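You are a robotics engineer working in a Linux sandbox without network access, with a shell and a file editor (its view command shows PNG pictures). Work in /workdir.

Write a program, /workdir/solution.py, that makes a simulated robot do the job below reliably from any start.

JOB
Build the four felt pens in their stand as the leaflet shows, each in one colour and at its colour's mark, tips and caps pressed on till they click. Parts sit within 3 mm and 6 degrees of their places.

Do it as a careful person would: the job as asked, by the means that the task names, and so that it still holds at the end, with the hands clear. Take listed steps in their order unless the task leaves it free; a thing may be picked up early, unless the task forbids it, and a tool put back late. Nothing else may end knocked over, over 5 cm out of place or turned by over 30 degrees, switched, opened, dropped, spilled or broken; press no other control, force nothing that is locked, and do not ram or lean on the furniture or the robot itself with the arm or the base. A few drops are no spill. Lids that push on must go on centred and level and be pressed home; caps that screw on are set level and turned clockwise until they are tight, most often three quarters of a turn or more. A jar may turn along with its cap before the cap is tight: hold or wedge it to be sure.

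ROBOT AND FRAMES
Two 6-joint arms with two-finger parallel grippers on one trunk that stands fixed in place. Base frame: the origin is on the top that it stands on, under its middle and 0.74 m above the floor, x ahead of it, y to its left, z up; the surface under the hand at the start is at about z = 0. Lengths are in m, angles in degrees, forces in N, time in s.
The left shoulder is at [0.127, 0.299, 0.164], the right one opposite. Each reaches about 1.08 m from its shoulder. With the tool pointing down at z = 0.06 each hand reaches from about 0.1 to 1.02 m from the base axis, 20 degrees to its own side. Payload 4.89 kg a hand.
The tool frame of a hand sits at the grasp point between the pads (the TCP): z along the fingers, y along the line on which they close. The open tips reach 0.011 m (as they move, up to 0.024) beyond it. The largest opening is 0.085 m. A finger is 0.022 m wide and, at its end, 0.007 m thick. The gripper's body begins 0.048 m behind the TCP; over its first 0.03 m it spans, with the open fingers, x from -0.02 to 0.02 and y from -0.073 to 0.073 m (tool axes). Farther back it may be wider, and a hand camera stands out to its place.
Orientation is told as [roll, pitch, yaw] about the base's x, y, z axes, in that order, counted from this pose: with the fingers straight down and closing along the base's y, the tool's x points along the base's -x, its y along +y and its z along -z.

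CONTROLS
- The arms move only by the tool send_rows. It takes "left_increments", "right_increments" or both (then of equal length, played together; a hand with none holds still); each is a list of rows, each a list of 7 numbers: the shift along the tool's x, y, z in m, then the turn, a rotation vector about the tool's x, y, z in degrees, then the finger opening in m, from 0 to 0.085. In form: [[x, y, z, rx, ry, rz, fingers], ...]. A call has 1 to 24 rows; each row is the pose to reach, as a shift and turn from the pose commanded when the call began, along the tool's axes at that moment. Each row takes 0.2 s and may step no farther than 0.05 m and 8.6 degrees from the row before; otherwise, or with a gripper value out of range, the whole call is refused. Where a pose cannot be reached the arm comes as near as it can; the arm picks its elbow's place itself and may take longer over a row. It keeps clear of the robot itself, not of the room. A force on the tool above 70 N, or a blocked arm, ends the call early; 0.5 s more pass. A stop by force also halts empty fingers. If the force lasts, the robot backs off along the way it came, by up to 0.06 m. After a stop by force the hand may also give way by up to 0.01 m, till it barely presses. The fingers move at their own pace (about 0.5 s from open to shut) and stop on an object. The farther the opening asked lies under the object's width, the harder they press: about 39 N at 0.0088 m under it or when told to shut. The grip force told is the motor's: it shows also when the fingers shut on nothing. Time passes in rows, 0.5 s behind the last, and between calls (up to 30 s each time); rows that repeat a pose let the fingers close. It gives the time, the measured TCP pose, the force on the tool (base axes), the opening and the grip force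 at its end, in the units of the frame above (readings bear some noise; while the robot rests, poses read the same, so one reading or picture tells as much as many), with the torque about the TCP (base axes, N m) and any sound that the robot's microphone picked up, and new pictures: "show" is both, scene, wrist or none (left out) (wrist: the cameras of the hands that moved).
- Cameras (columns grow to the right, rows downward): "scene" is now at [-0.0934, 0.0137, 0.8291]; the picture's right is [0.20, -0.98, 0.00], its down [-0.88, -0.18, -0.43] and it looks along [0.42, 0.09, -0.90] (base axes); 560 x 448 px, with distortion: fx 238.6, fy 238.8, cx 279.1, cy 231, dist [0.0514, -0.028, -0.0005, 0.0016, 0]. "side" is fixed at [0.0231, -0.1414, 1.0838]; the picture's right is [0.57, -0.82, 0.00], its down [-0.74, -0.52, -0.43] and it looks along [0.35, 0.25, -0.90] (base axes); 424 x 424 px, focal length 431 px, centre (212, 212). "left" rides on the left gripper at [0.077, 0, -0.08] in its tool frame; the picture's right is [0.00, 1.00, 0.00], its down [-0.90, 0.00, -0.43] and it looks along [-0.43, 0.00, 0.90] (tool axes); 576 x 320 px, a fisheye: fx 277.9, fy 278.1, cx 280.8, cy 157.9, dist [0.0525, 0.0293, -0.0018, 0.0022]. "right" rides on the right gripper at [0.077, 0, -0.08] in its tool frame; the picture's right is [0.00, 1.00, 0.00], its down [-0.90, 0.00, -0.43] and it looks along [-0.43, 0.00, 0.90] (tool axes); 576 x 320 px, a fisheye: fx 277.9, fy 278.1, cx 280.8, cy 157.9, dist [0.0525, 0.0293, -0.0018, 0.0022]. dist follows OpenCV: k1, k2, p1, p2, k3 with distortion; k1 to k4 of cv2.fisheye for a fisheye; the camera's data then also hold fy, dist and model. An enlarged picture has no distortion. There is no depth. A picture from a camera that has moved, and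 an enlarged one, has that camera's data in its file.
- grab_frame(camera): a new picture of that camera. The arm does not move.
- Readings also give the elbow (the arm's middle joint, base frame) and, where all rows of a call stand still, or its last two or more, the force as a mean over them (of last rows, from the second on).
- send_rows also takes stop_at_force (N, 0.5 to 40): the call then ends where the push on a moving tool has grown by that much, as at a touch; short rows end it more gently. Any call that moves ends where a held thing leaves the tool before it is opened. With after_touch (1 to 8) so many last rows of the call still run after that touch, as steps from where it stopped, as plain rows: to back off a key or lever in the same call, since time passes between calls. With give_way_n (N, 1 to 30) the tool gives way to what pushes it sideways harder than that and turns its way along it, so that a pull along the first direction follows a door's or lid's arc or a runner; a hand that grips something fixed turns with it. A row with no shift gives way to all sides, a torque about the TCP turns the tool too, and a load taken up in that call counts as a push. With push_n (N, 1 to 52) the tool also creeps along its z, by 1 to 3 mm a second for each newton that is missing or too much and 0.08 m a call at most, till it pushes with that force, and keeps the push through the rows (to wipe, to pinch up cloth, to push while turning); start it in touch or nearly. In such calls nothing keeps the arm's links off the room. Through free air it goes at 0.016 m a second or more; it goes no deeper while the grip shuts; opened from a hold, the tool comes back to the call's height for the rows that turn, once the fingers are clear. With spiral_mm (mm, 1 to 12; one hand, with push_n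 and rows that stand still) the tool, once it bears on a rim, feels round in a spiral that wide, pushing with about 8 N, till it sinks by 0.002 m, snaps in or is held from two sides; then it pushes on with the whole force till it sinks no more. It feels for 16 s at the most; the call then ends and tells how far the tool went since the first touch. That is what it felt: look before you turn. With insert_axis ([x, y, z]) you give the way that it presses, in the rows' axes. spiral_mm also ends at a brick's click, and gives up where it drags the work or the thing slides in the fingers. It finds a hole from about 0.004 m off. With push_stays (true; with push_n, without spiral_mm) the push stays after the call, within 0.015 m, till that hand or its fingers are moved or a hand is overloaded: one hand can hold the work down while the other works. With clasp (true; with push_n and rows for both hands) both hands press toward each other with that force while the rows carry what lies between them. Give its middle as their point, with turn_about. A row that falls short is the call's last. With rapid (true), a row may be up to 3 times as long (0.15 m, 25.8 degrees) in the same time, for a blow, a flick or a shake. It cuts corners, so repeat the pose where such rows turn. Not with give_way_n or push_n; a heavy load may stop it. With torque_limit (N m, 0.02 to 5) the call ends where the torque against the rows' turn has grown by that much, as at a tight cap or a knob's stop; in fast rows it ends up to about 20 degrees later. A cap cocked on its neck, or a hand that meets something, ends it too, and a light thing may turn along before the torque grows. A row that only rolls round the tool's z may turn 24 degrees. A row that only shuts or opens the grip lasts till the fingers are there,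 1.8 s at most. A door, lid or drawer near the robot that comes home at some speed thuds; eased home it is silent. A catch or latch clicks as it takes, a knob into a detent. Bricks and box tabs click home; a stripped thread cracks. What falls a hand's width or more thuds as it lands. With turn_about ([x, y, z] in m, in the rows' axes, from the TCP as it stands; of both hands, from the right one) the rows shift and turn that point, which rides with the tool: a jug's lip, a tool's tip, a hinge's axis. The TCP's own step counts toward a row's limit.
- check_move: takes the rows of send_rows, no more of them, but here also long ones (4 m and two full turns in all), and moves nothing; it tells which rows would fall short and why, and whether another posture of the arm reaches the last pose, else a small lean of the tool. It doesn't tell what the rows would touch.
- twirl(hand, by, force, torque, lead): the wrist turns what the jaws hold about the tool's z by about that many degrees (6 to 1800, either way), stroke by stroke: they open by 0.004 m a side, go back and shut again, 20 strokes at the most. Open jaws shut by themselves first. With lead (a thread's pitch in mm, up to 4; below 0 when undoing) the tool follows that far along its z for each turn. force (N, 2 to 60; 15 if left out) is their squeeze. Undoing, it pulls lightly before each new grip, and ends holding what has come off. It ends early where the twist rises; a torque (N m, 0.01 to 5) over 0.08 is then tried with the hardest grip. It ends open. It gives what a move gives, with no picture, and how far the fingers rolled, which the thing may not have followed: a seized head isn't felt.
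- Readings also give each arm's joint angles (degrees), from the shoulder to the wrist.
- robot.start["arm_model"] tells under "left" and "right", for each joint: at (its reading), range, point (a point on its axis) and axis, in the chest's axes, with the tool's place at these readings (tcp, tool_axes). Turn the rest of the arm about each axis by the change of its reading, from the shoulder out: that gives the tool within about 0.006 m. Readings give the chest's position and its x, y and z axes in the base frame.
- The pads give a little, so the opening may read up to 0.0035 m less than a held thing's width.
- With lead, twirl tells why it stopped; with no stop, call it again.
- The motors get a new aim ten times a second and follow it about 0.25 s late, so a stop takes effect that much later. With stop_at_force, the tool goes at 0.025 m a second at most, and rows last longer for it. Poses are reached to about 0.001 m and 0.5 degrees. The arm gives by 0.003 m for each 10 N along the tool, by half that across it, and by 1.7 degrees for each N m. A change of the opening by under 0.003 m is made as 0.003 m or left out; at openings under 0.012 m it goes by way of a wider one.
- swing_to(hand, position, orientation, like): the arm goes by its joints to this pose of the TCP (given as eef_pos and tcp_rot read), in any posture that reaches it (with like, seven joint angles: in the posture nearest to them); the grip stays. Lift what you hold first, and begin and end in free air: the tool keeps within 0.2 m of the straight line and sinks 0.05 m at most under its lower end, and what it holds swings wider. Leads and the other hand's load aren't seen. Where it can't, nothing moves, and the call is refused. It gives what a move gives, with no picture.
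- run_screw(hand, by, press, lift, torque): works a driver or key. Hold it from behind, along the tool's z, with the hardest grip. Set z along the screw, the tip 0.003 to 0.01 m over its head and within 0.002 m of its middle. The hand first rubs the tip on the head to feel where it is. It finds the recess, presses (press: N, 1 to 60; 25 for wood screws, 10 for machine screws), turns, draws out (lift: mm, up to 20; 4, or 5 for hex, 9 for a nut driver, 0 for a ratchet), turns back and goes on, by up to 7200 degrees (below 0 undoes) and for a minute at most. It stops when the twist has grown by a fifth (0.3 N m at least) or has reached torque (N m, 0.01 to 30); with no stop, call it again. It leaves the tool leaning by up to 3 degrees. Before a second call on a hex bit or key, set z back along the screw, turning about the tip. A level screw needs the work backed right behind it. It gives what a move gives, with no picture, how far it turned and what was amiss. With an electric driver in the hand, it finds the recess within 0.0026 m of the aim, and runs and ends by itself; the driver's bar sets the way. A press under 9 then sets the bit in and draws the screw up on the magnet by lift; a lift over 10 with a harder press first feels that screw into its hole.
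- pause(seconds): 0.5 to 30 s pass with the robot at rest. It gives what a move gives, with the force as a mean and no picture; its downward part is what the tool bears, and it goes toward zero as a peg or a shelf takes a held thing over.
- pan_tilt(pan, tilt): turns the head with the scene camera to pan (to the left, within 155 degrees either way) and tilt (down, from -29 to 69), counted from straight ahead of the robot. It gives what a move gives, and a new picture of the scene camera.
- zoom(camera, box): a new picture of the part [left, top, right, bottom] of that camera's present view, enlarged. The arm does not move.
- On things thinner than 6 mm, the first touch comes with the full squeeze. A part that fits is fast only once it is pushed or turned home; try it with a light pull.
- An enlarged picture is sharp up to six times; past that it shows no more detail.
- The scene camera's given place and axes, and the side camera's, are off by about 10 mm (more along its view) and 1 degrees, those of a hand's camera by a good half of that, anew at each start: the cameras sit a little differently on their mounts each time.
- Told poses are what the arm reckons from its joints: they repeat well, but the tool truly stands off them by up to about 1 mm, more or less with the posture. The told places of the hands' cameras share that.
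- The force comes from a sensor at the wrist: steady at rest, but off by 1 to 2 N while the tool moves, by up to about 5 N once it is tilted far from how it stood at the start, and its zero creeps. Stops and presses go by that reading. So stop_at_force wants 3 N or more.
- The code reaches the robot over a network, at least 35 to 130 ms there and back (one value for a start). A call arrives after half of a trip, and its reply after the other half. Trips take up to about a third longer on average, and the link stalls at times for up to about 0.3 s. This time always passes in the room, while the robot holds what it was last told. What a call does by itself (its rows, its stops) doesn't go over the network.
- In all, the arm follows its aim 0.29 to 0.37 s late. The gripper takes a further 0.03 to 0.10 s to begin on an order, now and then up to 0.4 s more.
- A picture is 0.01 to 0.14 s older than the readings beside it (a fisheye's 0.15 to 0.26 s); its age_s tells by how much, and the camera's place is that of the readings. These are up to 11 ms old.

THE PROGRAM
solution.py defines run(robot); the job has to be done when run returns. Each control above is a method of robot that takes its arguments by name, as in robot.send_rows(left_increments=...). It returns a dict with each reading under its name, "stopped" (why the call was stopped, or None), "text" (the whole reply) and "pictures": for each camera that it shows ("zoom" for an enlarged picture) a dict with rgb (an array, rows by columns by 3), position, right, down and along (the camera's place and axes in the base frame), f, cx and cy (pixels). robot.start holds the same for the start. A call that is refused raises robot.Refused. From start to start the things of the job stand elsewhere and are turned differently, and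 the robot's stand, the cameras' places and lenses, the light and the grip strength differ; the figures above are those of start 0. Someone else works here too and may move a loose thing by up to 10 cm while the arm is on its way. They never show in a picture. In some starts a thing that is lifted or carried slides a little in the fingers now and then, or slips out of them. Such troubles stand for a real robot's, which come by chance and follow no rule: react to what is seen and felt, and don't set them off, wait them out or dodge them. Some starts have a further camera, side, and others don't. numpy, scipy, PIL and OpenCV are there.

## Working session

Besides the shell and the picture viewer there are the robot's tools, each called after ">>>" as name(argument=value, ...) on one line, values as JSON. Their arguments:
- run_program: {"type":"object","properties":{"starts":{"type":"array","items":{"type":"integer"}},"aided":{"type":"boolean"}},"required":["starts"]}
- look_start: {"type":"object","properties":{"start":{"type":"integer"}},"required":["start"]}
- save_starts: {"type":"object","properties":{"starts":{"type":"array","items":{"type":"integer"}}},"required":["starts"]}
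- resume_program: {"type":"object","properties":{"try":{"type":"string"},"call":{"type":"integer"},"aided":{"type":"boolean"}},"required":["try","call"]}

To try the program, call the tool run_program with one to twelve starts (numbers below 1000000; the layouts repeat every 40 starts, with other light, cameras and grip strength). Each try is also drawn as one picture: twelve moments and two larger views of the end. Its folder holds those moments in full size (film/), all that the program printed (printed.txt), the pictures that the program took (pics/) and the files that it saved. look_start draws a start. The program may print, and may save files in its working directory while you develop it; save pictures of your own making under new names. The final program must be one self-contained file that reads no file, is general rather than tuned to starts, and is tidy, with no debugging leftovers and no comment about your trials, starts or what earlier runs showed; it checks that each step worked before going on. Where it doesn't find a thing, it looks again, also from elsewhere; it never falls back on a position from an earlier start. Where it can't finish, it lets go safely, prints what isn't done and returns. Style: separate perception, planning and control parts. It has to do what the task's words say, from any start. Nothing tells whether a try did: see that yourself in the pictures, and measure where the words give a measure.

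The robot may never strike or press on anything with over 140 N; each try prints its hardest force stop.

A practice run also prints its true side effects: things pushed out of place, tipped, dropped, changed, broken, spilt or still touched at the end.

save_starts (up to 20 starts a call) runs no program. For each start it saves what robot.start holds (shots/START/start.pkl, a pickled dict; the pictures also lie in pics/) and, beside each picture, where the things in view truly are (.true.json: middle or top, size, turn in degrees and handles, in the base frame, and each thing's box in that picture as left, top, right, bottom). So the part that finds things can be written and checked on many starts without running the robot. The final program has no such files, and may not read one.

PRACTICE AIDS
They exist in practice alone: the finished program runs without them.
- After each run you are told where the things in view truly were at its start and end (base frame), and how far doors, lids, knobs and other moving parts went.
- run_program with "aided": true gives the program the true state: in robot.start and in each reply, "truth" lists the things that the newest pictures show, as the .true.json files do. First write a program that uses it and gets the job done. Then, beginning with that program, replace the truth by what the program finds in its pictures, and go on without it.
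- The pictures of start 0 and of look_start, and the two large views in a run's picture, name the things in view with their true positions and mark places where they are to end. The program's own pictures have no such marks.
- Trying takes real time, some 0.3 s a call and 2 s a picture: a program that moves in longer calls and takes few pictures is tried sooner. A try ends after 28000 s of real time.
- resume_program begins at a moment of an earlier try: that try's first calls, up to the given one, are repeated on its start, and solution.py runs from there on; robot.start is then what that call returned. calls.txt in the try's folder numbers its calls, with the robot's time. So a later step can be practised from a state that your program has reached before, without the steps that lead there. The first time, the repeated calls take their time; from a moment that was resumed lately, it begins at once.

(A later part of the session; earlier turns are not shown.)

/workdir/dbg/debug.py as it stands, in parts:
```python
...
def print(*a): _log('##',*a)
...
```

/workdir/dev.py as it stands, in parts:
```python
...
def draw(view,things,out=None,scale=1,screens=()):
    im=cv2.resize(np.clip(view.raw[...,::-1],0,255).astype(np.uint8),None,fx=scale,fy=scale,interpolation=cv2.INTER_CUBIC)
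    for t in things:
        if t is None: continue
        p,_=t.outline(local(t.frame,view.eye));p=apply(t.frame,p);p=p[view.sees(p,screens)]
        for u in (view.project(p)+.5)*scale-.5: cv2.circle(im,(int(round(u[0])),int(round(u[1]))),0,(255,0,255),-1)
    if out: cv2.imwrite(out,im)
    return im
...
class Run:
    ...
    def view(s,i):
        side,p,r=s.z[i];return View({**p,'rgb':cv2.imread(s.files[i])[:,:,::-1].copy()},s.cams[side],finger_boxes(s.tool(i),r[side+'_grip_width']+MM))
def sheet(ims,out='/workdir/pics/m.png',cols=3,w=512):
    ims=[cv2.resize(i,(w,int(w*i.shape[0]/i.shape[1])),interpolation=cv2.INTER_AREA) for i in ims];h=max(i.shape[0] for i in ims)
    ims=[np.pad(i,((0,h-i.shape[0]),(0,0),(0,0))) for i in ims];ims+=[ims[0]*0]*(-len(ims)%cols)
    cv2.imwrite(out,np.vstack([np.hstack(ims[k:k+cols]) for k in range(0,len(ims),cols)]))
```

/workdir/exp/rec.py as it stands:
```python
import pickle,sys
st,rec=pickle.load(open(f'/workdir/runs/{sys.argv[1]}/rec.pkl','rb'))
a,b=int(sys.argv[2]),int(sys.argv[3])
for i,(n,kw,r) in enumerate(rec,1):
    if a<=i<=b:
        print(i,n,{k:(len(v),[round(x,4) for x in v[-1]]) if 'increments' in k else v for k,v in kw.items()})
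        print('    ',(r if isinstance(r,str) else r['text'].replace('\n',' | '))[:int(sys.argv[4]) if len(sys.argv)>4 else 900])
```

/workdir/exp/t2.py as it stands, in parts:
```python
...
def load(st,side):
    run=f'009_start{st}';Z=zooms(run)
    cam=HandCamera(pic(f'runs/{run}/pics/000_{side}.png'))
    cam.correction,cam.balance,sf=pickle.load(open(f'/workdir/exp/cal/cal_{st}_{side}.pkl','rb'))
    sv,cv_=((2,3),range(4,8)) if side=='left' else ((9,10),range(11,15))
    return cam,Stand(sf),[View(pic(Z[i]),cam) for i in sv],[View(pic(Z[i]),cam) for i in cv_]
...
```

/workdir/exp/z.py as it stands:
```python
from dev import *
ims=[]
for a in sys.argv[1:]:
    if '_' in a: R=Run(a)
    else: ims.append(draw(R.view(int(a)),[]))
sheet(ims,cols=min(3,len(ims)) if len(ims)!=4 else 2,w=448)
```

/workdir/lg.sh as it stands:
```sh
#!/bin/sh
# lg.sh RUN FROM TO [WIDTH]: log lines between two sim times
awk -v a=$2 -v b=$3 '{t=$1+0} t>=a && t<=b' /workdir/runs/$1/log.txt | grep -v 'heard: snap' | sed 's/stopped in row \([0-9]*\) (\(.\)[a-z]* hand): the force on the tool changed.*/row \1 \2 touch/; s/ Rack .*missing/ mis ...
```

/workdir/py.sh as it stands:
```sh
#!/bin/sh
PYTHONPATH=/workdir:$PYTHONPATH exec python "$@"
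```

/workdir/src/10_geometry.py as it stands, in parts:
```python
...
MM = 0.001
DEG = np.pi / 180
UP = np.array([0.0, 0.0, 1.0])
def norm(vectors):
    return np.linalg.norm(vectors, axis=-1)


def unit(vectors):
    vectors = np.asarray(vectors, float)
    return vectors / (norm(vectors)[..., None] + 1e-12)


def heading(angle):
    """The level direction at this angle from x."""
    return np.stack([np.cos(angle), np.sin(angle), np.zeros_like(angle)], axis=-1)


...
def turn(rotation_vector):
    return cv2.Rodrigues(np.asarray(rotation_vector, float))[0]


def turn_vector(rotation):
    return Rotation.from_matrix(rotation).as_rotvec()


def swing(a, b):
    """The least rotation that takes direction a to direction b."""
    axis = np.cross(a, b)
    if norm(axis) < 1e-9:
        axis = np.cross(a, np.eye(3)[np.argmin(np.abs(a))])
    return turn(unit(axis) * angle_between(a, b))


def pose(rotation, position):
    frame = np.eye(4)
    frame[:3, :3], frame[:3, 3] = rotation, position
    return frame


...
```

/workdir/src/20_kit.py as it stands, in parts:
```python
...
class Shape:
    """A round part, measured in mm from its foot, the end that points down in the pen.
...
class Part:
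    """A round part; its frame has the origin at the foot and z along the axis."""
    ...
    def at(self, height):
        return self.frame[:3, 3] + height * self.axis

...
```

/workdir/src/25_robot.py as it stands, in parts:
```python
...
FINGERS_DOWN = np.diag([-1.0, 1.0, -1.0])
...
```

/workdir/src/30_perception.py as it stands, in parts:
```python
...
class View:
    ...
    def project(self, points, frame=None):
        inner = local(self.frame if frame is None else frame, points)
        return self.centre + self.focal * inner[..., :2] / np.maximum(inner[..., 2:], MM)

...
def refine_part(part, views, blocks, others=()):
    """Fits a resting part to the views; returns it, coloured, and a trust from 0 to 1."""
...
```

View /workdir/pics/m.png

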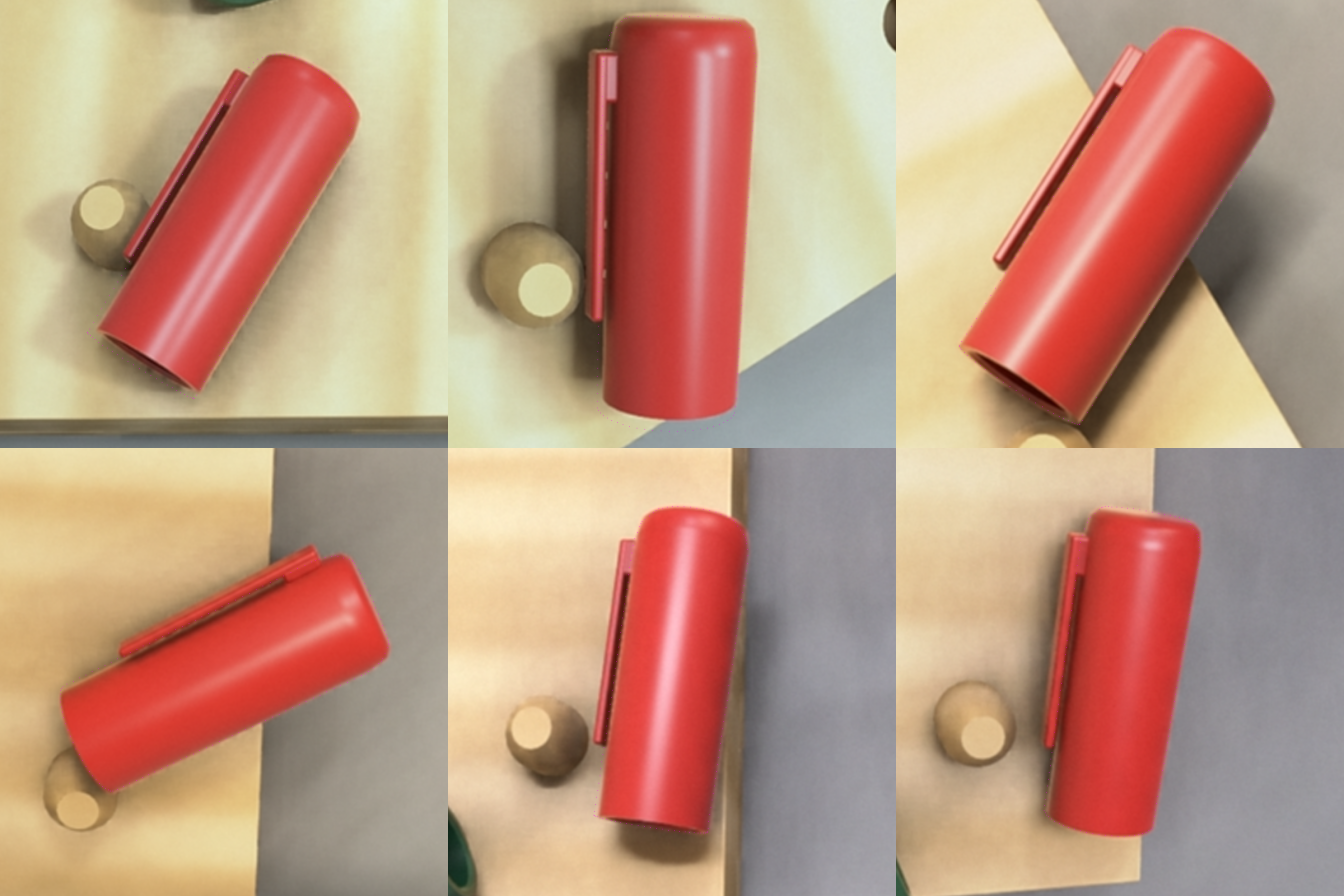

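```bash
cd /workdir && cat > exp/t10.py <<'E'
from dev import *
def rect(v,o,ex,ey,xr,yr,k=14):
    xs=np.arange(xr[0],xr[1],1/k);ys=np.arange(yr[0],yr[1],1/k)
    P=o+(xs[None,:,None]*ex+ys[:,None,None]*ey)*MM
    im=cv2.remap(v.raw,v.project(P).astype(np.float32),None,cv2.INTER_CUBIC)[...,::-1].clip(0,255).astype(np.uint8).copy()
    for x in range(xr[0],xr[1]):
        for y in range(yr[0],yr[1]):
            if x%5==0 or y%5==0: cv2.circle(im,((x-xr[0])*k,(y-yr[0])*k),2 if x%5==0 and y%5==0 else 1,(255,0,0) if x==0 or y==0 else (255,255,255),-1)
    return im
R=Run('014_start0');V=[R.view(i) for i in (134,135)]
for r in (9.0,9.2,9.4):
  for L in (49,50):
    C=Shape("cap",[(0,r),(L-5,r),(L-2,r-.7),(L,r-2.5)],waist=(0,46),grip=(26,11),seat=76,mouth=(0,7.3),clip=2.5)
    a=heading(np.array(173*DEG));q=Part(C,'red',pose(swing(UP,a),np.array([.338,-.048,.025])-a*.025))
    q,t=refine_part(q,V,[]);print(r,L,t,q.middle*1e3,q.axis*100)
    if (r,L)==(9.2,50): Q=q
ims=[]
for v in V: ims.append(rect(v,Q.at(0),Q.axis,unit(np.cross(Q.axis,v.eye-Q.middle)),(-5,55),(-16,16)))
for z,c in ((139,[285.2,148.9,130]),(140,[284.8,149.3,130])):
    ims.append(rect(R.view(z),np.array(c)*MM-.005*UP,heading(np.array(-78*DEG)),heading(np.array(12*DEG)),(-30,30),(-16,16)))
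sheet(ims,cols=2,w=840)
E
./py.sh exp/t10.py; python - <<'E'
import json,glob
for s in (0,2,12):
  for t in json.load(open(f'/workdir/shots/{s}/pics/000_scene.true.json'))['things']:
    if 'cap' in t['name']: print(s,{k:v for k,v in t.items() if k not in('box','name')})
E
```

```text
9.0 49 0.49981273408239696 [338.7 -47.2  26.1] [-99.2  12.3   3.3]
9.0 50 0.57288986585237 [338.5 -46.9  25.5] [-99.1  13.3   1.1]
9.2 49 0.5634831460674157 [338.8 -47.1  25.6] [-99.2  12.7   2.4]
9.2 50 0.6353929686590314 [338.4 -47.1  25.4] [-99.1  13.    1.7]
9.4 49 0.5918150475104357 [338.8 -47.3  25.2] [-99.2  12.9   1.3]
9.4 50 0.6329291203455492 [338.4 -47.2  25.1] [-99.1  13.1   1. ]
0 {'centre': [0.376, -0.11, 0.025], 'size': [0.021, 0.019, 0.05], 'yaw': 20.0, 'tilt': 90, 'foot_top_z': [0.016, 0.034]}
0 {'centre': [0.338, -0.048, 0.025], 'size': [0.021, 0.019, 0.05], 'yaw': -97.0, 'tilt': 89, 'foot_top_z': [0.016, 0.035]}
0 {'centre': [0.315, -0.219, 0.025], 'size': [0.021, 0.019, 0.05], 'yaw': -108.0, 'tilt': 89, 'foot_top_z': [0.016, 0.035]}
2 {'centre': [0.332, -0.133, 0.025], 'size': [0.021, 0.019, 0.05], 'yaw': 15.0, 'tilt': 90, 'foot_top_z': [0.015, 0.036]}
2 {'centre': [0.328, -0.069, 0.025], 'size': [0.021, 0.019, 0.05], 'yaw': -31.0, 'tilt': 90, 'foot_top_z': [0.015, 0.035]}
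2 {'centre': [0.348, -0.183, 0.041], 'size': [0.021, 0.019, 0.05], 'yaw': 0.0, 'tilt': 0, 'foot_top_z': [0.016, 0.066]}
12 {'centre': [0.384, -0.15, 0.008], 'size': [0.021, 0.019, 0.05], 'yaw': 19.0, 'tilt': 90, 'foot_top_z': [-0.006, 0.023]}
12 {'centre': [0.273, -0.097, 0.025], 'size': [0.021, 0.019, 0.05], 'yaw': -152.0, 'tilt': 90, 'foot_top_z': [0.016, 0.034]}
12 {'centre': [0.298, -0.233, 0.041], 'size': [0.021, 0.019, 0.05], 'yaw': 0.0, 'tilt': 0, 'foot_top_z': [0.016, 0.066]}
12 {'centre': [0.298, -0.289, 0.041], 'size': [0.021, 0.019, 0.05], 'yaw': 0.0, 'tilt': 0, 'foot_top_z': [0.016, 0.066]}
```

View /workdir/pics/m.png

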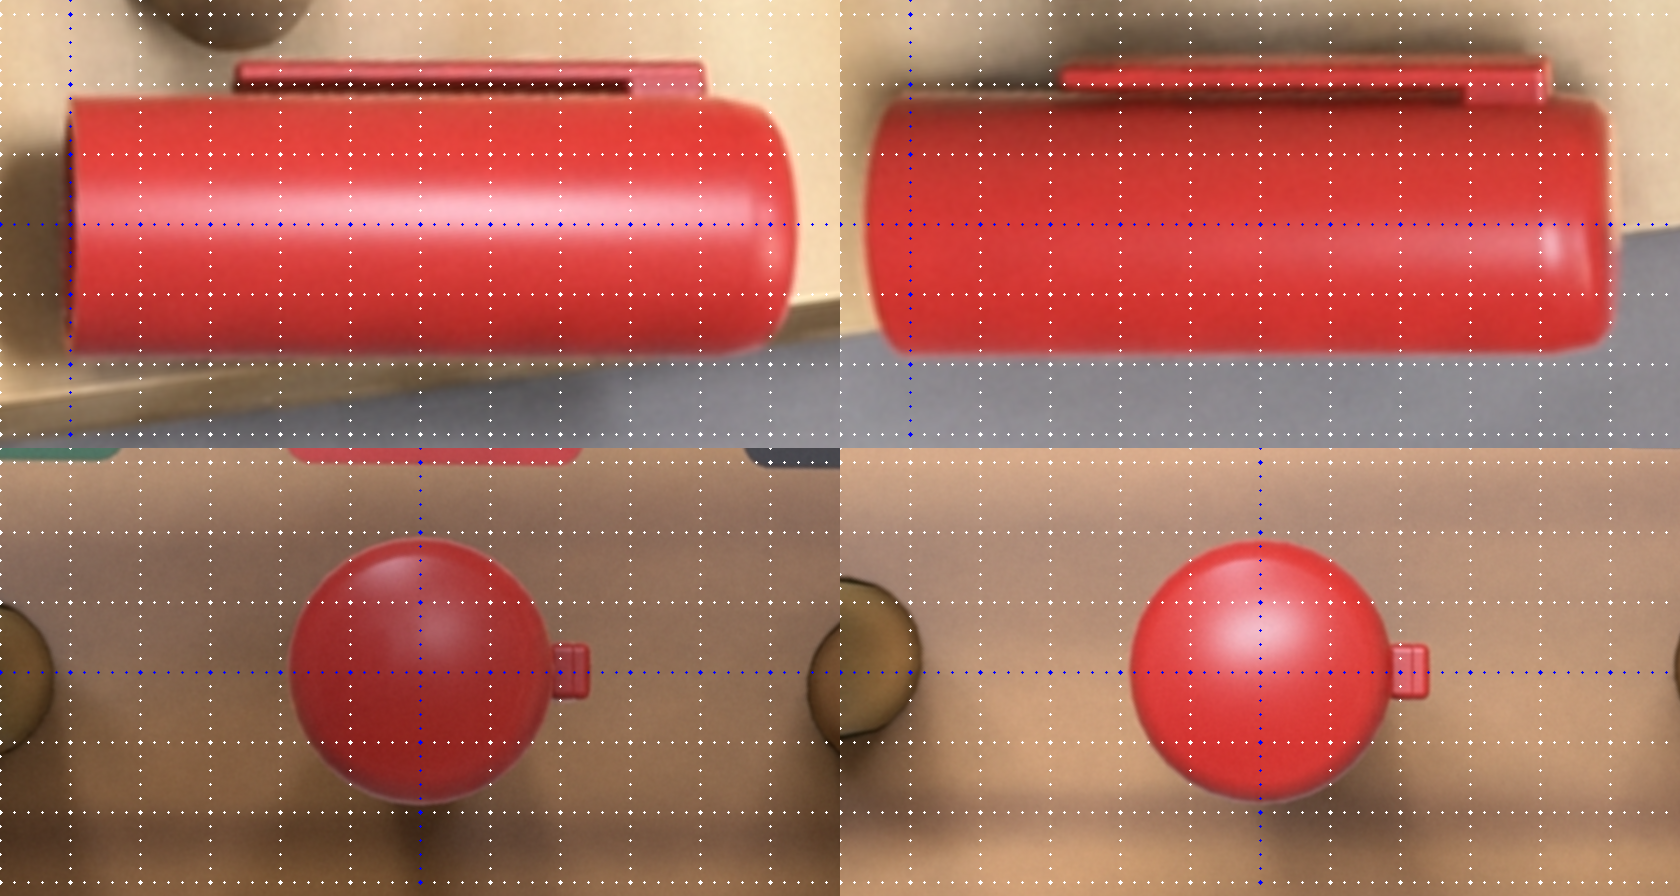

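```bash
cd /workdir && grep -h -B3 'insert.*tip' runs/014_start{5,12,2}/log.txt | grep -v 'heard\|stop\|^--' | cut -d' ' -f3- | cut -c1-170 | grep -A1 press | grep -v '^--'; grep -h 'press' runs/014_start{5,12,0}/log.txt | grep -v ' 1[0-9]\.[0-9]/' | cut -d' ' -f3-; cat > exp/t11.py <<'E'
from dev import *
R=Run('014_start5')
sheet([draw(R.view(i),[]) for i in (46,47,48)],w=448)
for i in range(333,352):
    n,kw,r=R.rec[i-1]
    if 'right_eef_pos' in r: print(i,np.array(r['right_eef_pos'])*1e3,r['right_tcp_rot'],r['right_force'],r['right_grip_width'])
E
./py.sh exp/t11.py
```

```text
z46   press False 12.3/5 11.7/8 11.4/9 10.5/12 10.2/15 9.0/18 8.6/20 7.9/23 7.2/25 5.3/25 4.1/26 3.1/26 1.9/26 -1.1/22 -1.2/1
z46 insert False red tip off [0.1 0.2 -2.7] F [-0.6 -0.3 1.4]
z170   press True 11.3/2 10.3/4 9.4/5 8.9/7 8.2/9 7.3/11 7.0/13 3.7/11 3.8/4
z170 insert True blue tip off [0.5 -1.0 2.3] F [-1.0 0.5 4.5]
z213   press True 11.1/-0 9.6/2 8.9/4 8.6/5 7.3/8 7.0/10 6.1/12 5.2/15 4.6/17 4.5/19 1.0/15 1.4/1
z213 insert True black tip off [0.3 -1.0 -0.1] F [-1.4 0.2 1.4]
z43   press True 10.6/-1 9.9/0 8.8/3 7.7/5 7.4/8 6.2/9 6.1/11 5.7/12 4.6/16 4.1/19 1.0/15 1.2/1
z43 insert True red tip off [0.2 1.1 -0.3] F [-0.7 5.2 0.9]
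z78   press True 11.3/0 10.3/3 9.5/5 8.9/7 8.7/8 7.9/11 7.0/13 6.8/15 6.5/18 6.1/19 5.3/22 5.1/24 1.5/21 1.9/1
z78 insert True blue tip off [-0.1 -0.7 0.4] F [-0.4 1.1 1.1]
z80   press True 11.6/0 10.0/3 9.3/4 8.5/6 8.1/8 8.0/10 6.6/12 6.2/14 5.6/16 5.3/19 1.7/15 2.0/2
z80 insert True black tip off [-0.2 -0.4 0.5] F [0.0 0.3 1.7]
z35   press True 10.6/-2 9.4/-2 8.5/-1 7.5/2 6.7/4 6.2/5 5.8/8 4.9/10 4.4/12 4.0/14 3.5/16 3.0/18 0.9/18 0.3/20 0.8/1
z35 insert True red tip off [0.7 1.1 -0.7] F [1.4 0.2 1.0]
z42   press True 11.4/-1 9.4/-0 8.7/1 7.9/2 7.3/4 6.8/7 6.4/8 5.5/10 5.0/14 4.5/16 4.1/18 3.6/20 0.0/16 0.6/3
z42 insert True green tip off [-1.1 -0.2 -0.9] F [1.3 -1.1 2.6]
z46   press True 10.6/-2 9.7/-1 8.8/2 7.9/2 7.5/4 6.8/7 6.5/9 5.4/12 5.1/13 4.5/16 4.3/18 3.5/20 0.3/15 0.9/2
z46 insert True blue tip off [0.8 0.5 -0.6] F [0.9 -0.6 2.0]
z50   press True 10.7/-1 10.0/-1 8.5/1 7.8/2 7.0/4 6.2/6 5.8/7 5.4/9 4.6/11 1.1/7 1.4/0
z50 insert True black tip off [0.2 0.0 -0.1] F [1.1 -0.5 0.1]
z249   press True 4.6/5 4.4/7 4.3/10 3.2/12 3.6/1
z256   press True 3.6/5 3.5/7 3.4/9 3.4/14 3.4/16 3.3/18 3.0/23 2.1/24 2.8/3
z196   press True 5.3/3 5.1/8 5.0/10 4.8/15 4.7/17 4.6/20 3.4/22 3.9/3
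z294   press True 4.1/2 3.9/7 3.8/10 3.6/14 3.5/16 3.4/19 3.2/22 2.3/24 3.0/3
z301   press True 4.6/5 4.4/7 4.3/9 4.2/11 3.8/16 3.1/17 3.5/3
z139   press True 3.6/4 3.4/8 3.3/10 2.8/15 3.0/17 3.0/19 2.7/23 2.7/25 1.6/27 2.2/5
z149   press True 4.2/4 4.0/8 3.9/11 3.3/15 3.2/17 3.0/19 2.2/22 2.7/4
z155   press True 3.7/5 3.6/8 3.5/10 3.4/14 3.3/17 3.2/19 3.0/23 2.1/24 2.7/4
333 [266.   21.2 118. ] [0.2, -55.6, 89.6] [-1.5, -0.5, 0.5] 0.0132
334 [266.   21.2 118. ] [0.3, -55.6, 89.5] [-1.5, -0.5, 0.7] 0.0132
335 [266.3  21.  117.3] [1.1, -55.6, 88.8] [-1.1, 0.0, 2.6] 0.0132
336 [267.2  20.9 116.6] [1.0, -55.8, 89.0] [-1.6, -0.4, 5.2] 0.0132
337 [266.4  20.6 116. ] [0.9, -55.9, 89.0] [-0.9, 0.0, 7.7] 0.0132
338 [266.6  20.5 115.7] [0.9, -55.9, 89.1] [-0.8, 0.1, 8.6] 0.0132
339 [267.   20.6 114.8] [0.8, -56.1, 89.2] [-0.5, 0.1, 12.4] 0.0132
340 [266.3  21.3 114.5] [0.7, -56.3, 89.3] [-0.9, -0.4, 15.1] 0.0132
341 [266.4  20.9 113.3] [0.6, -56.5, 89.4] [-0.8, -0.1, 17.6] 0.0132
342 [265.9  20.7 112.9] [0.5, -56.6, 89.5] [-1.1, 0.5, 19.8] 0.0132
343 [266.4  20.9 112.2] [0.3, -56.8, 89.6] [-1.3, -0.3, 23.0] 0.0132
344 [266.8  20.8 111.5] [0.3, -56.8, 89.7] [-1.2, -0.4, 24.6] 0.0132
345 [266.1  21.6 109.6] [0.4, -56.8, 89.6] [-0.4, -0.6, 25.3] 0.0132
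346 [266.3  21.  108.4] [0.4, -56.8, 89.6] [-0.7, -0.6, 25.6] 0.0132
347 [266.4  20.5 107.4] [0.4, -56.9, 89.6] [-0.9, -0.5, 25.8] 0.0132
348 [266.7  21.1 106.2] [0.3, -57.0, 89.7] [-1.1, -0.8, 26.4] 0.0132
349 [266.1  20.9 103.2] [0.5, -56.7, 89.5] [-0.7, 0.0, 21.8] 0.0132
350 [266.5  20.9 103.1] [1.1, -55.6, 88.8] [-0.6, -0.3, 1.4] 0.0132
351 [266.2  20.6 136.6] [1.2, -55.5, 88.8] [-1.2, -0.2, -0.6] 0.0132
```

View /workdir/pics/m.png

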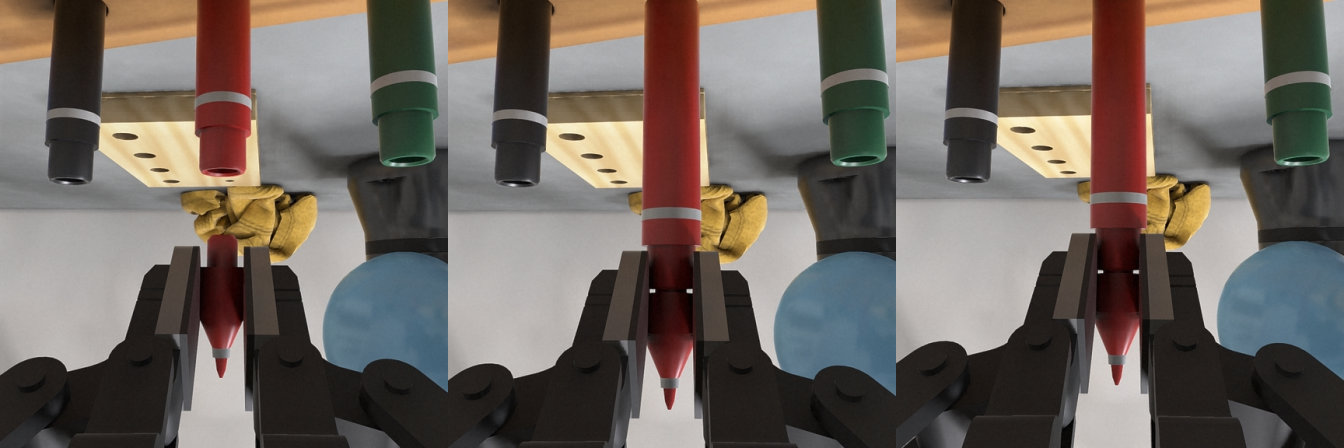

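```bash
cd /workdir && grep heard runs/014_start5/log.txt; python exp/rec.py 014_start5 348 352 2000 | sed 's/left_eef.*left_elbow//; s/right_joint.*head pan//'| cut -c1-400; cat > exp/t11.py <<'E'
from dev import *
R=Run('014_start5')
sheet([draw(R.view(i),[])[250:500,190:390] for i in (47,48,49)],w=400)
E
./py.sh exp/t11.py
```

```text
591s c359 z48   heard: snap
1523s c945 z170   heard: snap
1899s c1186 z213   heard: snap
2202s c1378 z249   heard: snap
2309s c1443 z256   heard: snap
348 send_rows {'right_increments': (2, [0.0011, 0.0, 0.0011, 0.0, 0.0, 0.0, 0.0])}
     t: 577.5 | : [-0.0951, 0.334, 0.5497] | right_eef_pos: [0.2667, 0.0211, 0.1062] | right_tcp_rot: [0.3, -57.0, 89.7] | right_force: [-1.1, -0.8, 26.4] | right_torque: [0.68, -0.1, -0.05] | right_grip_width: 0.0132 | right_grasp_force: 33.7 | , tilt: [3.0, 60.8]
349 send_rows {'right_increments': (2, [0.0013, 0.0002, 0.0008, 0.0, 0.0, 0.0, 0.0])}
     t: 578.6 | : [-0.0951, 0.334, 0.5497] | right_eef_pos: [0.2661, 0.0209, 0.1032] | right_tcp_rot: [0.5, -56.7, 89.5] | right_force: [-0.7, 0.0, 21.8] | right_torque: [0.45, -0.09, -0.03] | right_grip_width: 0.0132 | right_grasp_force: 34.1 | , tilt: [3.0, 60.8]
350 send_rows {'right_increments': (4, [-0.0057, -0.001, -0.0047, -0.136, 0.0392, 0.2709, 0.0])}
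     t: 580.2 | : [-0.0951, 0.334, 0.5497] | right_eef_pos: [0.2665, 0.0209, 0.1031] | right_tcp_rot: [1.1, -55.6, 88.8] | right_force: [-0.6, -0.3, 1.4] | right_torque: [0.13, -0.09, -0.02] | right_grip_width: 0.0132 | right_grasp_force: 33.7 | , tilt: [3.0, 60.8]
351 send_rows {'right_increments': (6, [-0.0277, 0.0004, -0.019, 0.0, 0.0, 0.0, 0.0])}
     t: 582.2 | : [-0.0951, 0.334, 0.5497] | right_eef_pos: [0.2662, 0.0206, 0.1366] | right_tcp_rot: [1.2, -55.5, 88.8] | right_force: [-1.2, -0.2, -0.6] | right_torque: [0.17, -0.14, -0.11] | right_grip_width: 0.0132 | right_grasp_force: 34.2 | , tilt: [3.0, 60.8]
352 pause {'seconds': 0.5}
     t: 583.3 | : [-0.0951, 0.334, 0.5497] | right_eef_pos: [0.2663, 0.0206, 0.1367] | right_tcp_rot: [1.1, -55.5, 88.8] | right_force: [-1.1, -0.3, -0.5] | right_mean force: [-1.21, -0.28, -0.59] | right_torque: [0.16, -0.13, -0.11] | right_grip_width: 0.0132 | right_grasp_force: 33.6 | , tilt: [3.0, 60.8]
```

View /workdir/pics/m.png

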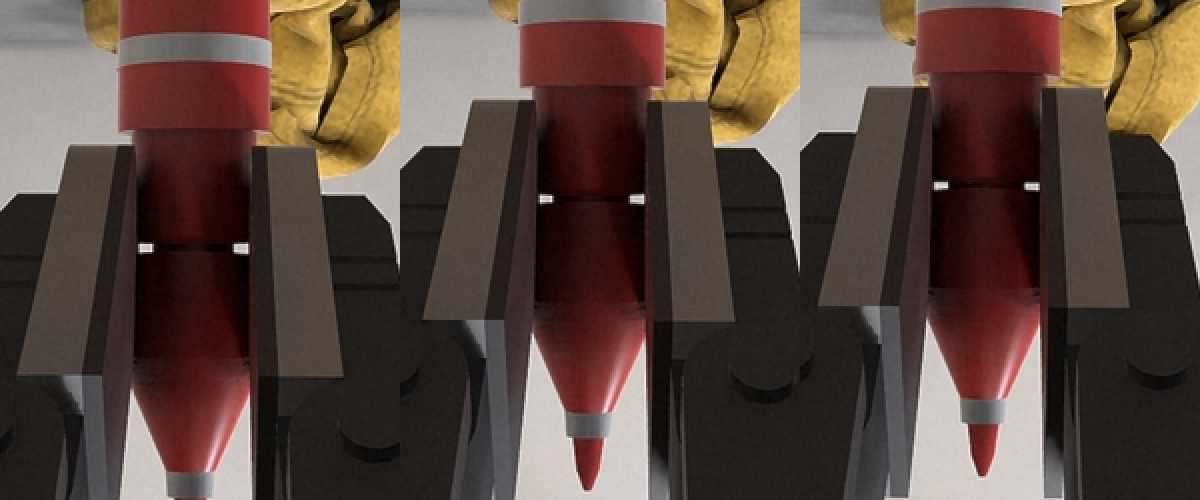

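```bash
cd /workdir
./lg.sh 014_start0 455 498 | cut -c1-120; cat > exp/t11.py <<'E'
from dev import *
R=Run('014_start0')
for i in range(298,318):
    n,kw,r=R.rec[i-1]
    print(i,n,*((np.array(r['right_eef_pos'])*1e3,r['right_tcp_rot'],r['right_force'],r['right_grip_width']) if 'right_eef_pos' in r else ()))
E
./py.sh exp/t11.py; sed -n 300,304p runs/014_start0/calls.txt
```

```text
457s c286 z40   seen red-tip:0.94
457s c286 z40 inspect red tip [143.9 -114.8 6.1] yaw -30 pitch -0.3 moved [3.9 5.2 -0.6]
465s c291 z41   confirm right red tip [-0.1 -0.3 0.0] 0.99 tilt 45 open [25.4]
472s c295 z41 pick True right red tip w [13.3] [5.2 -0.4 32.5][-0.71 -0.00 -0.71]
480s c300 z42   held 0.81 foot [0.6 0.3 0.0] tilt [-0.3 0.6 0.3]
480s c300 z42   seat [284.3 149.4 82.9] stand 0.00 [-0.9 -0.9 -0.4] pen 0.84 [-0.3 -0.7 -0.1]
497s c315 z42   press True 10.8/0 9.9/1 9.0/3 8.5/4 7.8/6 7.3/8 6.4/8 5.5/11 5.1/14 4.8/15 1.3/13 1.8/1
497s c315 z42 insert True red tip off [-0.5 -0.0 0.3] F [1.4 -1.1 1.3]
298 send_rows [267.9 140.9 141.2] [-0.2, -44.9, 30.1] [1.1, -1.6, -1.3] 0.0133
299 pause [267.9 140.9 141.2] [-0.2, -44.8, 30.1] [1.0, -1.5, -1.0] 0.0133
300 zoom
301 send_rows [268.2 140.4 121.1] [-0.6, -45.8, 30.4] [0.8, -1.3, -0.1] 0.0133
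302 pause [268.2 140.4 121.2] [-0.6, -45.7, 30.4] [0.9, -1.3, 0.0] 0.0133
303 send_rows [266.8 140.  121.3] [-0.6, -45.7, 30.4] [1.2, -1.4, -0.4] 0.0133
304 send_rows [267.  140.2 119.1] [-0.6, -45.7, 30.4] [1.5, -1.4, 0.0] 0.0133
305 send_rows [266.8 140.2 118.2] [-0.6, -45.8, 30.4] [1.2, -1.5, 1.2] 0.0133
306 send_rows [266.9 140.  117.3] [-0.6, -45.9, 30.4] [1.2, -1.5, 3.1] 0.0133
307 send_rows [266.8 140.  116.8] [-0.6, -45.9, 30.3] [1.2, -1.6, 4.1] 0.0133
308 send_rows [266.6 140.1 116.1] [-0.5, -46.1, 30.3] [0.9, -1.2, 5.8] 0.0133
309 send_rows [266.7 139.5 115.6] [-0.4, -46.2, 30.2] [1.0, -1.0, 7.7] 0.0133
310 send_rows [266.8 140.1 114.7] [-0.4, -46.3, 30.2] [1.0, -1.3, 8.5] 0.0133
311 send_rows [266.8 140.5 113.8] [-0.4, -46.5, 30.1] [1.4, -1.5, 11.2] 0.0133
312 send_rows [266.9 140.1 113.4] [-0.3, -46.6, 30.1] [1.2, -1.4, 13.8] 0.0133
313 send_rows [267.  140.3 113.1] [-0.3, -46.7, 30.1] [1.1, -1.3, 15.3] 0.0133
314 send_rows [267.1 140.  109.6] [-0.4, -46.5, 30.2] [0.8, -1.6, 12.7] 0.0133
315 send_rows [267.  140.1 110.1] [-0.6, -45.8, 30.4] [1.4, -1.1, 1.3] 0.0133
316 send_rows [267.  140.1 110.1] [-0.6, -45.8, 30.4] [1.1, -1.6, 0.1] 0.0228
317 send_rows [266.2 139.9 164.3] [-0.6, -45.8, 30.4] [1.4, -1.1, -1.1] 0.0228
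300 479.9 s zoom
301 481.7 s send_rows
302 482.7 s pause
303 483.9 s send_rows
304 485.0 s send_rows
```

```bash
cd /workdir && cat > exp/t12.py <<'E'
from dev import *
np.set_printoptions(precision=2)
for run in ('014_start0','014_start2','014_start5'):
  R=Run(run)
  for side in ('left','right'):
    fr=lambda r:pose(Rotation.from_euler('xyz',r[side+'_tcp_rot'],degrees=True).as_matrix()@FINGERS_DOWN,r[side+'_eef_pos'])
    last=fr(R.start);E=[];prev=None
    for i,(n,kw,r) in enumerate(R.rec,1):
        if isinstance(r,str) or 't' not in r: continue
        rows=kw.get(side+'_increments')
        if n=='send_rows' and rows:
            w=np.array(rows[-1]);exp=last@pose(turn(w[3:6]*DEG),w[:3]);e=(fr(r)-exp)[:3,3]*1e3
            if not r['stopped'] and abs(r[side+'_force'][2])<4: E.append((i,norm(w[:3])*1e3,'stop_at_force' in kw,*e,*turn_vector(fr(r)[:3,:3]@exp[:3,:3].T)/DEG))
        last=fr(r)
    E=np.array(E)
    for lo,hi in((0,.01),(.01,3),(3,40),(40,1e3)):
        m=(E[:,1]>=lo)&(E[:,1]<hi);mm=m[1:]&(E[:-1,1]<40)
        print(run,side,lo,hi,m.sum(),E[m,3:].std(0),'corr with prev',np.array([np.corrcoef(E[1:,k][mm],E[:-1,k][mm])[0,1] for k in(3,4,5)]))
R=Run('014_start0')
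for i in list(range(98,108))+list(range(118,128)):
    n,kw,r=R.rec[i-1];w=kw.get('left_increments')
    print(i,n,w and np.array(w[-1][:3])*1e3,*((np.array(r['left_eef_pos'])*1e3,r['left_tcp_rot'],r['left_force']) if 'left_eef_pos' in r else ()))
print(R.rec[104][2]['stopped'])
E
./py.sh exp/t12.py 2>/dev/null
```

```text
014_start0 left 0 0.01 16 [0.09 0.07 0.22 0.19 0.12 0.03] corr with prev [-0.08  0.02 -0.64]
014_start0 left 0.01 3 8 [0.25 0.39 0.29 0.24 0.14 0.15] corr with prev [-0.33 -0.29 -0.73]
014_start0 left 3 40 39 [0.34 0.37 0.31 0.15 0.14 0.13] corr with prev [-0.65 -0.36 -0.66]
014_start0 left 40 1000.0 97 [0.56 0.34 0.56 0.15 0.17 0.17] corr with prev [ 0.02 -0.68 -0.  ]
014_start0 right 0 0.01 27 [0.2  0.11 0.25 0.06 0.12 0.06] corr with prev [-0.06 -0.19  0.52]
014_start0 right 0.01 3 14 [0.31 0.25 0.5  0.15 0.12 0.13] corr with prev [-0.81 -0.72 -0.44]
014_start0 right 3 40 69 [0.3  0.26 1.12 0.15 0.18 0.07] corr with prev [-0.31 -0.09 -0.65]
014_start0 right 40 1000.0 154 [0.49 0.38 0.44 0.13 0.14 0.15] corr with prev [-0.46 -0.52 -0.25]
014_start2 left 0 0.01 16 [0.09 0.07 0.48 0.1  0.12 0.12] corr with prev [-0.38  0.04 -0.65]
014_start2 left 0.01 3 8 [0.21 0.26 0.24 0.15 0.15 0.17] corr with prev [-0.09 -0.03 -0.63]
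014_start2 left 3 40 42 [0.23 0.24 0.46 0.15 0.12 0.14] corr with prev [-0.44 -0.53 -0.54]
014_start2 left 40 1000.0 257 [0.58 0.38 0.62 0.16 0.18 0.17] corr with prev [ 0.15 -0.47 -0.34]
014_start2 right 0 0.01 11 [0.2  0.06 0.43 0.04 0.15 0.15] corr with prev [-0.4   0.08  0.72]
014_start2 right 0.01 3 25 [0.3  0.25 0.52 0.09 0.07 0.06] corr with prev [-0.57 -0.11  0.  ]
014_start2 right 3 40 79 [0.35 0.26 1.48 0.19 0.13 0.1 ] corr with prev [-0.13  0.05 -0.75]
014_start2 right 40 1000.0 350 [0.53 0.39 0.54 0.18 0.16 0.17] corr with prev [-0.26 -0.09 -0.44]
014_start5 left 0 0.01 16 [0.23 0.09 0.33 0.07 0.   0.  ] corr with prev [-0.31 -0.79 -0.91]
014_start5 left 0.01 3 14 [0.29 0.24 0.29 0.17 0.15 0.09] corr with prev [-0.12 -0.45 -0.29]
014_start5 left 3 40 50 [0.33 0.28 0.37 0.11 0.12 0.06] corr with prev [-0.6  -0.13 -0.61]
014_start5 left 40 1000.0 148 [0.64 0.34 0.56 0.17 0.17 0.18] corr with prev [-0.26  0.25  0.  ]
014_start5 right 0 0.01 24 [0.05 0.04 0.31 0.12 0.13 0.02] corr with prev [-0.53  0.27  0.53]
014_start5 right 0.01 3 12 [0.16 0.31 0.62 0.08 0.11 0.02] corr with prev [ 0.65 -0.27 -0.46]
014_start5 right 3 40 70 [0.41 0.35 1.64 0.19 0.14 0.1 ] corr with prev [ 0.01 -0.25 -0.11]
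014_start5 right 40 1000.0 224 [0.54 0.4  0.51 0.15 0.17 0.16] corr with prev [-0.28 -0.07  0.22]
98 send_rows [-305.37  -54.61    5.43] [286.4 150.5 134.7] [0.1, 0.1, -29.6] [-0.6, 0.1, 0.2]
99 pause None [286.5 150.8 134.5] [0.1, 0.1, -29.6] [-0.5, -0.2, 0.6]
100 zoom None
101 send_rows [ 1.41 -2.39 19.62] [284.  149.3 114.4] [0.7, 0.1, -29.6] [-0.6, -0.2, 0.6]
102 pause None [284.2 149.3 114.4] [0.7, 0.1, -29.6] [-0.6, 0.2, 1.0]
103 send_rows [0.19 0.08 0.52] [284.2 149.2 114.4] [1.1, 0.4, -29.6] [-0.5, -0.3, 0.8]
104 send_rows [-0.04 -0.1   7.  ] [284.  149.2 107. ] [1.1, 0.4, -29.6] [-0.2, -0.1, 1.1]
105 send_rows [-0.13 -0.3  20.5 ] [284.  149.2 105.3] [1.0, 0.4, -29.6] [-0.8, -0.5, 1.9]
106 pause None [284.  149.2 105.3] [1.0, 0.4, -29.6] [-0.5, -0.3, 1.6]
107 send_rows [0. 0. 0.] [283.9 149.2 105.3] [1.0, 0.4, -29.6] [-0.5, -0.3, 1.3]
118 send_rows [-141.81  -71.8     3.55] [272.9 201.2 134.1] [-0.1, 0.0, -60.0] [-0.2, 0.1, 0.3]
119 pause None [272.9 201.2 133.9] [-0.1, 0.0, -60.0] [-0.4, 0.0, 0.8]
120 zoom None
121 send_rows [-1.12 -0.41 20.07] [273.6 199.7 113.9] [-0.1, 0.0, -60.0] [-0.3, 0.1, 1.2]
122 pause None [273.6 199.7 114. ] [-0.1, 0.0, -60.0] [0.1, 0.0, 0.9]
123 send_rows [ 0.53 -0.3   1.17] [273.2 200.5 112.7] [0.6, 0.3, -60.0] [-0.6, -0.3, 0.7]
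124 send_rows [-0.02 -0.04  7.  ] [273.1 200.6 105.7] [0.6, 0.3, -60.0] [-0.3, 0.1, 0.6]
125 send_rows [-0.05 -0.1  20.5 ] [273.2 200.5 103.6] [0.6, 0.3, -60.0] [-0.4, 0.3, 1.4]
126 pause None [273.1 200.5 103.6] [0.6, 0.3, -60.0] [-0.2, 0.2, 0.9]
127 send_rows [0. 0. 0.] [273.1 200.5 103.6] [0.6, 0.3, -60.0] [-0.3, 0.2, 0.9]
stopped in row 3 (left hand): the force on the tool changed by as much as was asked; the commanded pose now lies on the row's line, as far along as the tool got
```

```bash
cd /workdir && cat > exp/mini.py <<'E'
import numpy as np
from scipy.spatial.transform import Rotation as Ro
FD=np.diag([-1.,1,-1])
class H:
    def __init__(s,robot,side): s.r=robot;s.side=side;s.last=robot.start
    def R(s): return Ro.from_euler('xyz',s.last[s.side+'_tcp_rot'],degrees=True).as_matrix()@FD
    def go(s,*rows,**k):
        "rows: (dx,dy,dz in base mm, opening mm)"
        s.last=s.r.send_rows(**{s.side+'_increments':[[*map(float,np.array(w[:3])@s.R()*1e-3),0,0,0,w[3]*1e-3] for w in rows]},**k)
        return s.say()
    def say(s):
        l=s.last;return f"{l[s.side+'_eef_pos'][2]*1e3:.1f}/{l[s.side+'_force'][2]:.0f}/w{l[s.side+'_grip_width']*1e3:.1f}"+(' HEARD '+str(l['heard']) if 'heard' in l else '')+(' STOP '+l['stopped'][20:90] if l['stopped'] else '')
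    def zoom(s,box=(200,110,360,270)): s.r.pause(seconds=.5);s.r.zoom(camera=s.side,box=list(box))
E
cat exp/mini.py - > solution.py <<'E'
def run(robot):
    h=H(robot,'right');o=[]
    o.append(h.go((0,0,-2,0),(0,0,-4,0),(0,0,-4,0)));h.zoom()
    o.append(h.go((0,0,0,16.5),(0,0,0,16.5)));h.zoom()
    robot.pause(seconds=10);h.zoom()
    o.append(h.go((0,0,6,16.5),(0,0,12.5,16.5),(0,0,12.5,16.5)));h.zoom()
    o.append(h.go((0,0,0,0),(0,0,0,0)));h.zoom()
    for i in range(22):
        o.append(h.go((0,0,-1.5,0),(0,0,-1.5,0)))
        if h.last['right_force'][2]>45: break
    h.zoom();print(' '.join(o))
E
```

```text
(no output)
```

>>> resume_program(try="014_start0", call=303)

```text
start 0: the program ran to its end; ended at 531 s after 39 calls; force stops 0; side effects: fp barrel red is still touched; picture: runs/015_start0/film.png
truly, at the start (base frame, m): pen stand middle [0.282, 0.122, 0.015], turned -77.0 degrees; felt pen barrel middle [0.343, 0.342, 0.048], turned -88.0 degrees; ink core middle [0.277, 0.395, 0.039], turned -88.0 degrees; felt pen barrel middle [0.338, 0.454, 0.048], turned -88.0 degrees; ink core middle [0.282, 0.283, 0.039], turned -88.0 degrees; felt pen barrel middle [0.346, 0.286, 0.048], turned -88.0 degrees; ink core middle [0.274, 0.451, 0.039], turned -88.0 degrees; felt pen barrel middle [0.341, 0.398, 0.048], turned -88.0 degrees; ink core middle [0.279, 0.339, 0.039], turned -88.0 degrees; felt pen tip middle [0.226, -0.283, 0.007], turned -79.0 degrees; felt pen cap middle [0.376, -0.11, 0.025], turned 20.0 degrees; felt pen tip middle [0.197, -0.196, 0.007], turned 169.0 degrees; felt pen cap middle [0.338, -0.048, 0.025], turned -97.0 degrees; felt pen tip middle [0.201, -0.162, 0.007], turned 19.0 degrees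; felt pen cap middle [0.315, -0.219, 0.025], turned -108.0 degrees; felt pen tip middle [0.182, -0.064, 0.007], turned 115.0 degrees
truly, at the end (base frame, m): pen stand middle [0.282, 0.122, 0.015], turned -77.0 degrees; felt pen barrel middle [0.273, 0.2, 0.048], turned -60.0 degrees; ink core middle [0.274, 0.2, 0.047], turned 175.0 degrees; felt pen barrel middle [0.286, 0.151, 0.048], turned -37.0 degrees; ink core middle [0.286, 0.151, 0.047], turned -24.0 degrees; felt pen barrel middle [0.296, 0.099, 0.048], turned -57.0 degrees; ink core middle [0.296, 0.098, 0.047], turned 127.0 degrees; felt pen barrel middle [0.307, 0.048, 0.048], turned -42.0 degrees; ink core middle [0.307, 0.048, 0.047], turned -112.0 degrees; felt pen tip middle [0.226, -0.283, 0.007], turned -79.0 degrees; felt pen cap middle [0.376, -0.11, 0.025], turned 20.0 degrees; felt pen tip middle [0.429, 0.239, 0.007], turned 123.0 degrees; felt pen cap middle [0.338, -0.048, 0.025], turned -97.0 degrees; felt pen tip middle [0.201, -0.162, 0.007], turned 19.0 degrees; felt pen cap middle [0.315, -0.219, 0.025], turned -108.0 degrees; felt pen tip middle [0.182, -0.064, 0.007], turned 115.0 degrees
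117.6/3/w13.3 116.5/0/w16.7 129.4/-1/w16.7 129.3/-1/w0.0 127.8/-1/w0.0 126.7/-1/w0.0 124.8/-0/w0.0 123.5/-0/w0.0 121.9/0/w0.0 120.8/0/w0.0 118.7/0/w0.0 117.6/-0/w0.0 115.8/0/w0.0 114.9/0/w0.0 112.6/0/w0.0 111.6/0/w0.0 109.6/0/w0.0 108.8/1/w0.0 108.3/2/w0.0 107.2/5/w0.0 106.7/7/w0.0 106.3/10/w0.0 106.2/12/w0.0 105.6/13/w0.0 105.3/16/w0.0 105.1/18/w0.0
```

```bash
cd /workdir && cat > exp/t13.py <<'E'
from dev import *
R=Run('014_start0')
C={i:R.rec[i-1][1] for i in range(292,304) if R.rec[i-1][0]=='send_rows'}
for i,k in C.items(): print(i,np.array(k['right_increments'][-1])*[1e3,1e3,1e3,1,1,1,1e3])
open('solution.py','w').write(open('exp/mini.py').read()+f'C={C!r}\n'+'''
def run(robot):
    h=H(robot,'right');o=[];d=12*np.array([np.cos(-.5236),np.sin(-.5236),0])
    def play(*I):
        for i in I: h.last=robot.send_rows(**C[i]);o.append(f'({i})'+h.say())
    h.go((*d,25.4),(*d,25.4));play(292,293,294);h.zoom();play(295);h.go((*-d,0),(*-d,0));h.zoom()
    play(*[i for i in (296,297,298) if i in C]);h.zoom();robot.pause(seconds=15);h.zoom()
    h.go((0,0,12,0),(0,0,12,0));play(301,303);h.zoom()
    for i in range(24):
        o.append(h.go((0,0,-1.5,0),(0,0,-1.5,0)))
        if h.last['right_force'][2]>45: break
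    h.zoom();print(' '.join(o))
''')
E
./py.sh exp/t13.py
```

```text
292 [-9.  -0.4  9.1 -0.   0.1  0.1 25.4]
293 [-14.9  -0.   14.8   0.    0.    0.   25.4]
294 [0. 0. 0. 0. 0. 0. 0.]
295 [ 24.3   0.  -24.1   0.    0.    0.    0. ]
297 [ 63.8 267.3 -50.5   2.9 -77.1 -63.9   0. ]
298 [-3.4 24.2  2.9 -0.9 -5.1 -1.   0. ]
301 [14.2 -0.4 13.3  0.3 -0.8 -0.3  0. ]
303 [ 0.8  0.1 -0.2  0.1  0.1 -0.1  0. ]
```

>>> resume_program(try="014_start0", call=291)

```text
start 0: the program ran to its end; ended at 534 s after 48 calls; force stops 0; side effects: fp barrel red is still touched; picture: runs/016_start0/film.png
truly, at the start (base frame, m): pen stand middle [0.282, 0.122, 0.015], turned -77.0 degrees; felt pen barrel middle [0.343, 0.342, 0.048], turned -88.0 degrees; ink core middle [0.277, 0.395, 0.039], turned -88.0 degrees; felt pen barrel middle [0.338, 0.454, 0.048], turned -88.0 degrees; ink core middle [0.282, 0.283, 0.039], turned -88.0 degrees; felt pen barrel middle [0.346, 0.286, 0.048], turned -88.0 degrees; ink core middle [0.274, 0.451, 0.039], turned -88.0 degrees; felt pen barrel middle [0.341, 0.398, 0.048], turned -88.0 degrees; ink core middle [0.279, 0.339, 0.039], turned -88.0 degrees; felt pen tip middle [0.226, -0.283, 0.007], turned -79.0 degrees; felt pen cap middle [0.376, -0.11, 0.025], turned 20.0 degrees; felt pen tip middle [0.197, -0.196, 0.007], turned 169.0 degrees; felt pen cap middle [0.338, -0.048, 0.025], turned -97.0 degrees; felt pen tip middle [0.201, -0.162, 0.007], turned 19.0 degrees; felt pen cap middle [0.315, -0.219, 0.025], turned -108.0 degrees; felt pen tip middle [0.182, -0.064, 0.007], turned 115.0 degrees
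truly, at the end (base frame, m): pen stand middle [0.282, 0.123, 0.015], turned -77.0 degrees; felt pen barrel middle [0.273, 0.2, 0.048], turned -60.0 degrees; ink core middle [0.274, 0.2, 0.047], turned 175.0 degrees; felt pen barrel middle [0.286, 0.151, 0.048], turned -38.0 degrees; ink core middle [0.286, 0.151, 0.047], turned -21.0 degrees; felt pen barrel middle [0.296, 0.099, 0.048], turned -57.0 degrees; ink core middle [0.296, 0.098, 0.047], turned 127.0 degrees; felt pen barrel middle [0.307, 0.048, 0.048], turned -42.0 degrees; ink core middle [0.307, 0.048, 0.047], turned -112.0 degrees; felt pen tip middle [0.226, -0.283, 0.007], turned -79.0 degrees; felt pen cap middle [0.376, -0.11, 0.025], turned 20.0 degrees; felt pen tip middle [0.05, -0.035, 0.007], turned 140.0 degrees; felt pen cap middle [0.338, -0.048, 0.025], turned -97.0 degrees; felt pen tip middle [0.201, -0.162, 0.007], turned 19.0 degrees; felt pen cap middle [0.315, -0.219, 0.025], turned -108.0 degrees; felt pen tip middle [0.182, -0.064, 0.007], turned 115.0 degrees
(292)46.9/-2/w25.8 (293)25.7/-2/w25.8 (294)25.7/-2/w0.0 (295)59.9/-3/w0.0 (297)141.1/-0/w0.0 (298)141.0/0/w0.0 (301)133.0/0/w0.0 (303)133.3/0/w0.0 131.5/0/w0.0 129.6/0/w0.0 128.3/0/w0.0 127.1/0/w0.0 125.6/-0/w0.0 123.6/0/w0.0 122.5/0/w0.0 120.4/0/w0.0 119.3/0/w0.0 117.4/0/w0.0 116.2/0/w0.0 114.7/0/w0.0 113.4/0/w0.0 111.5/-0/w0.0 110.2/0/w0.0 108.7/2/w0.0 108.2/4/w0.0 107.8/5/w0.0 107.7/7/w0.0 107.3/11/w0.0 106.8/14/w0.0 105.9/15/w0.0 105.8/18/w0.0 105.1/20/w0.0
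```

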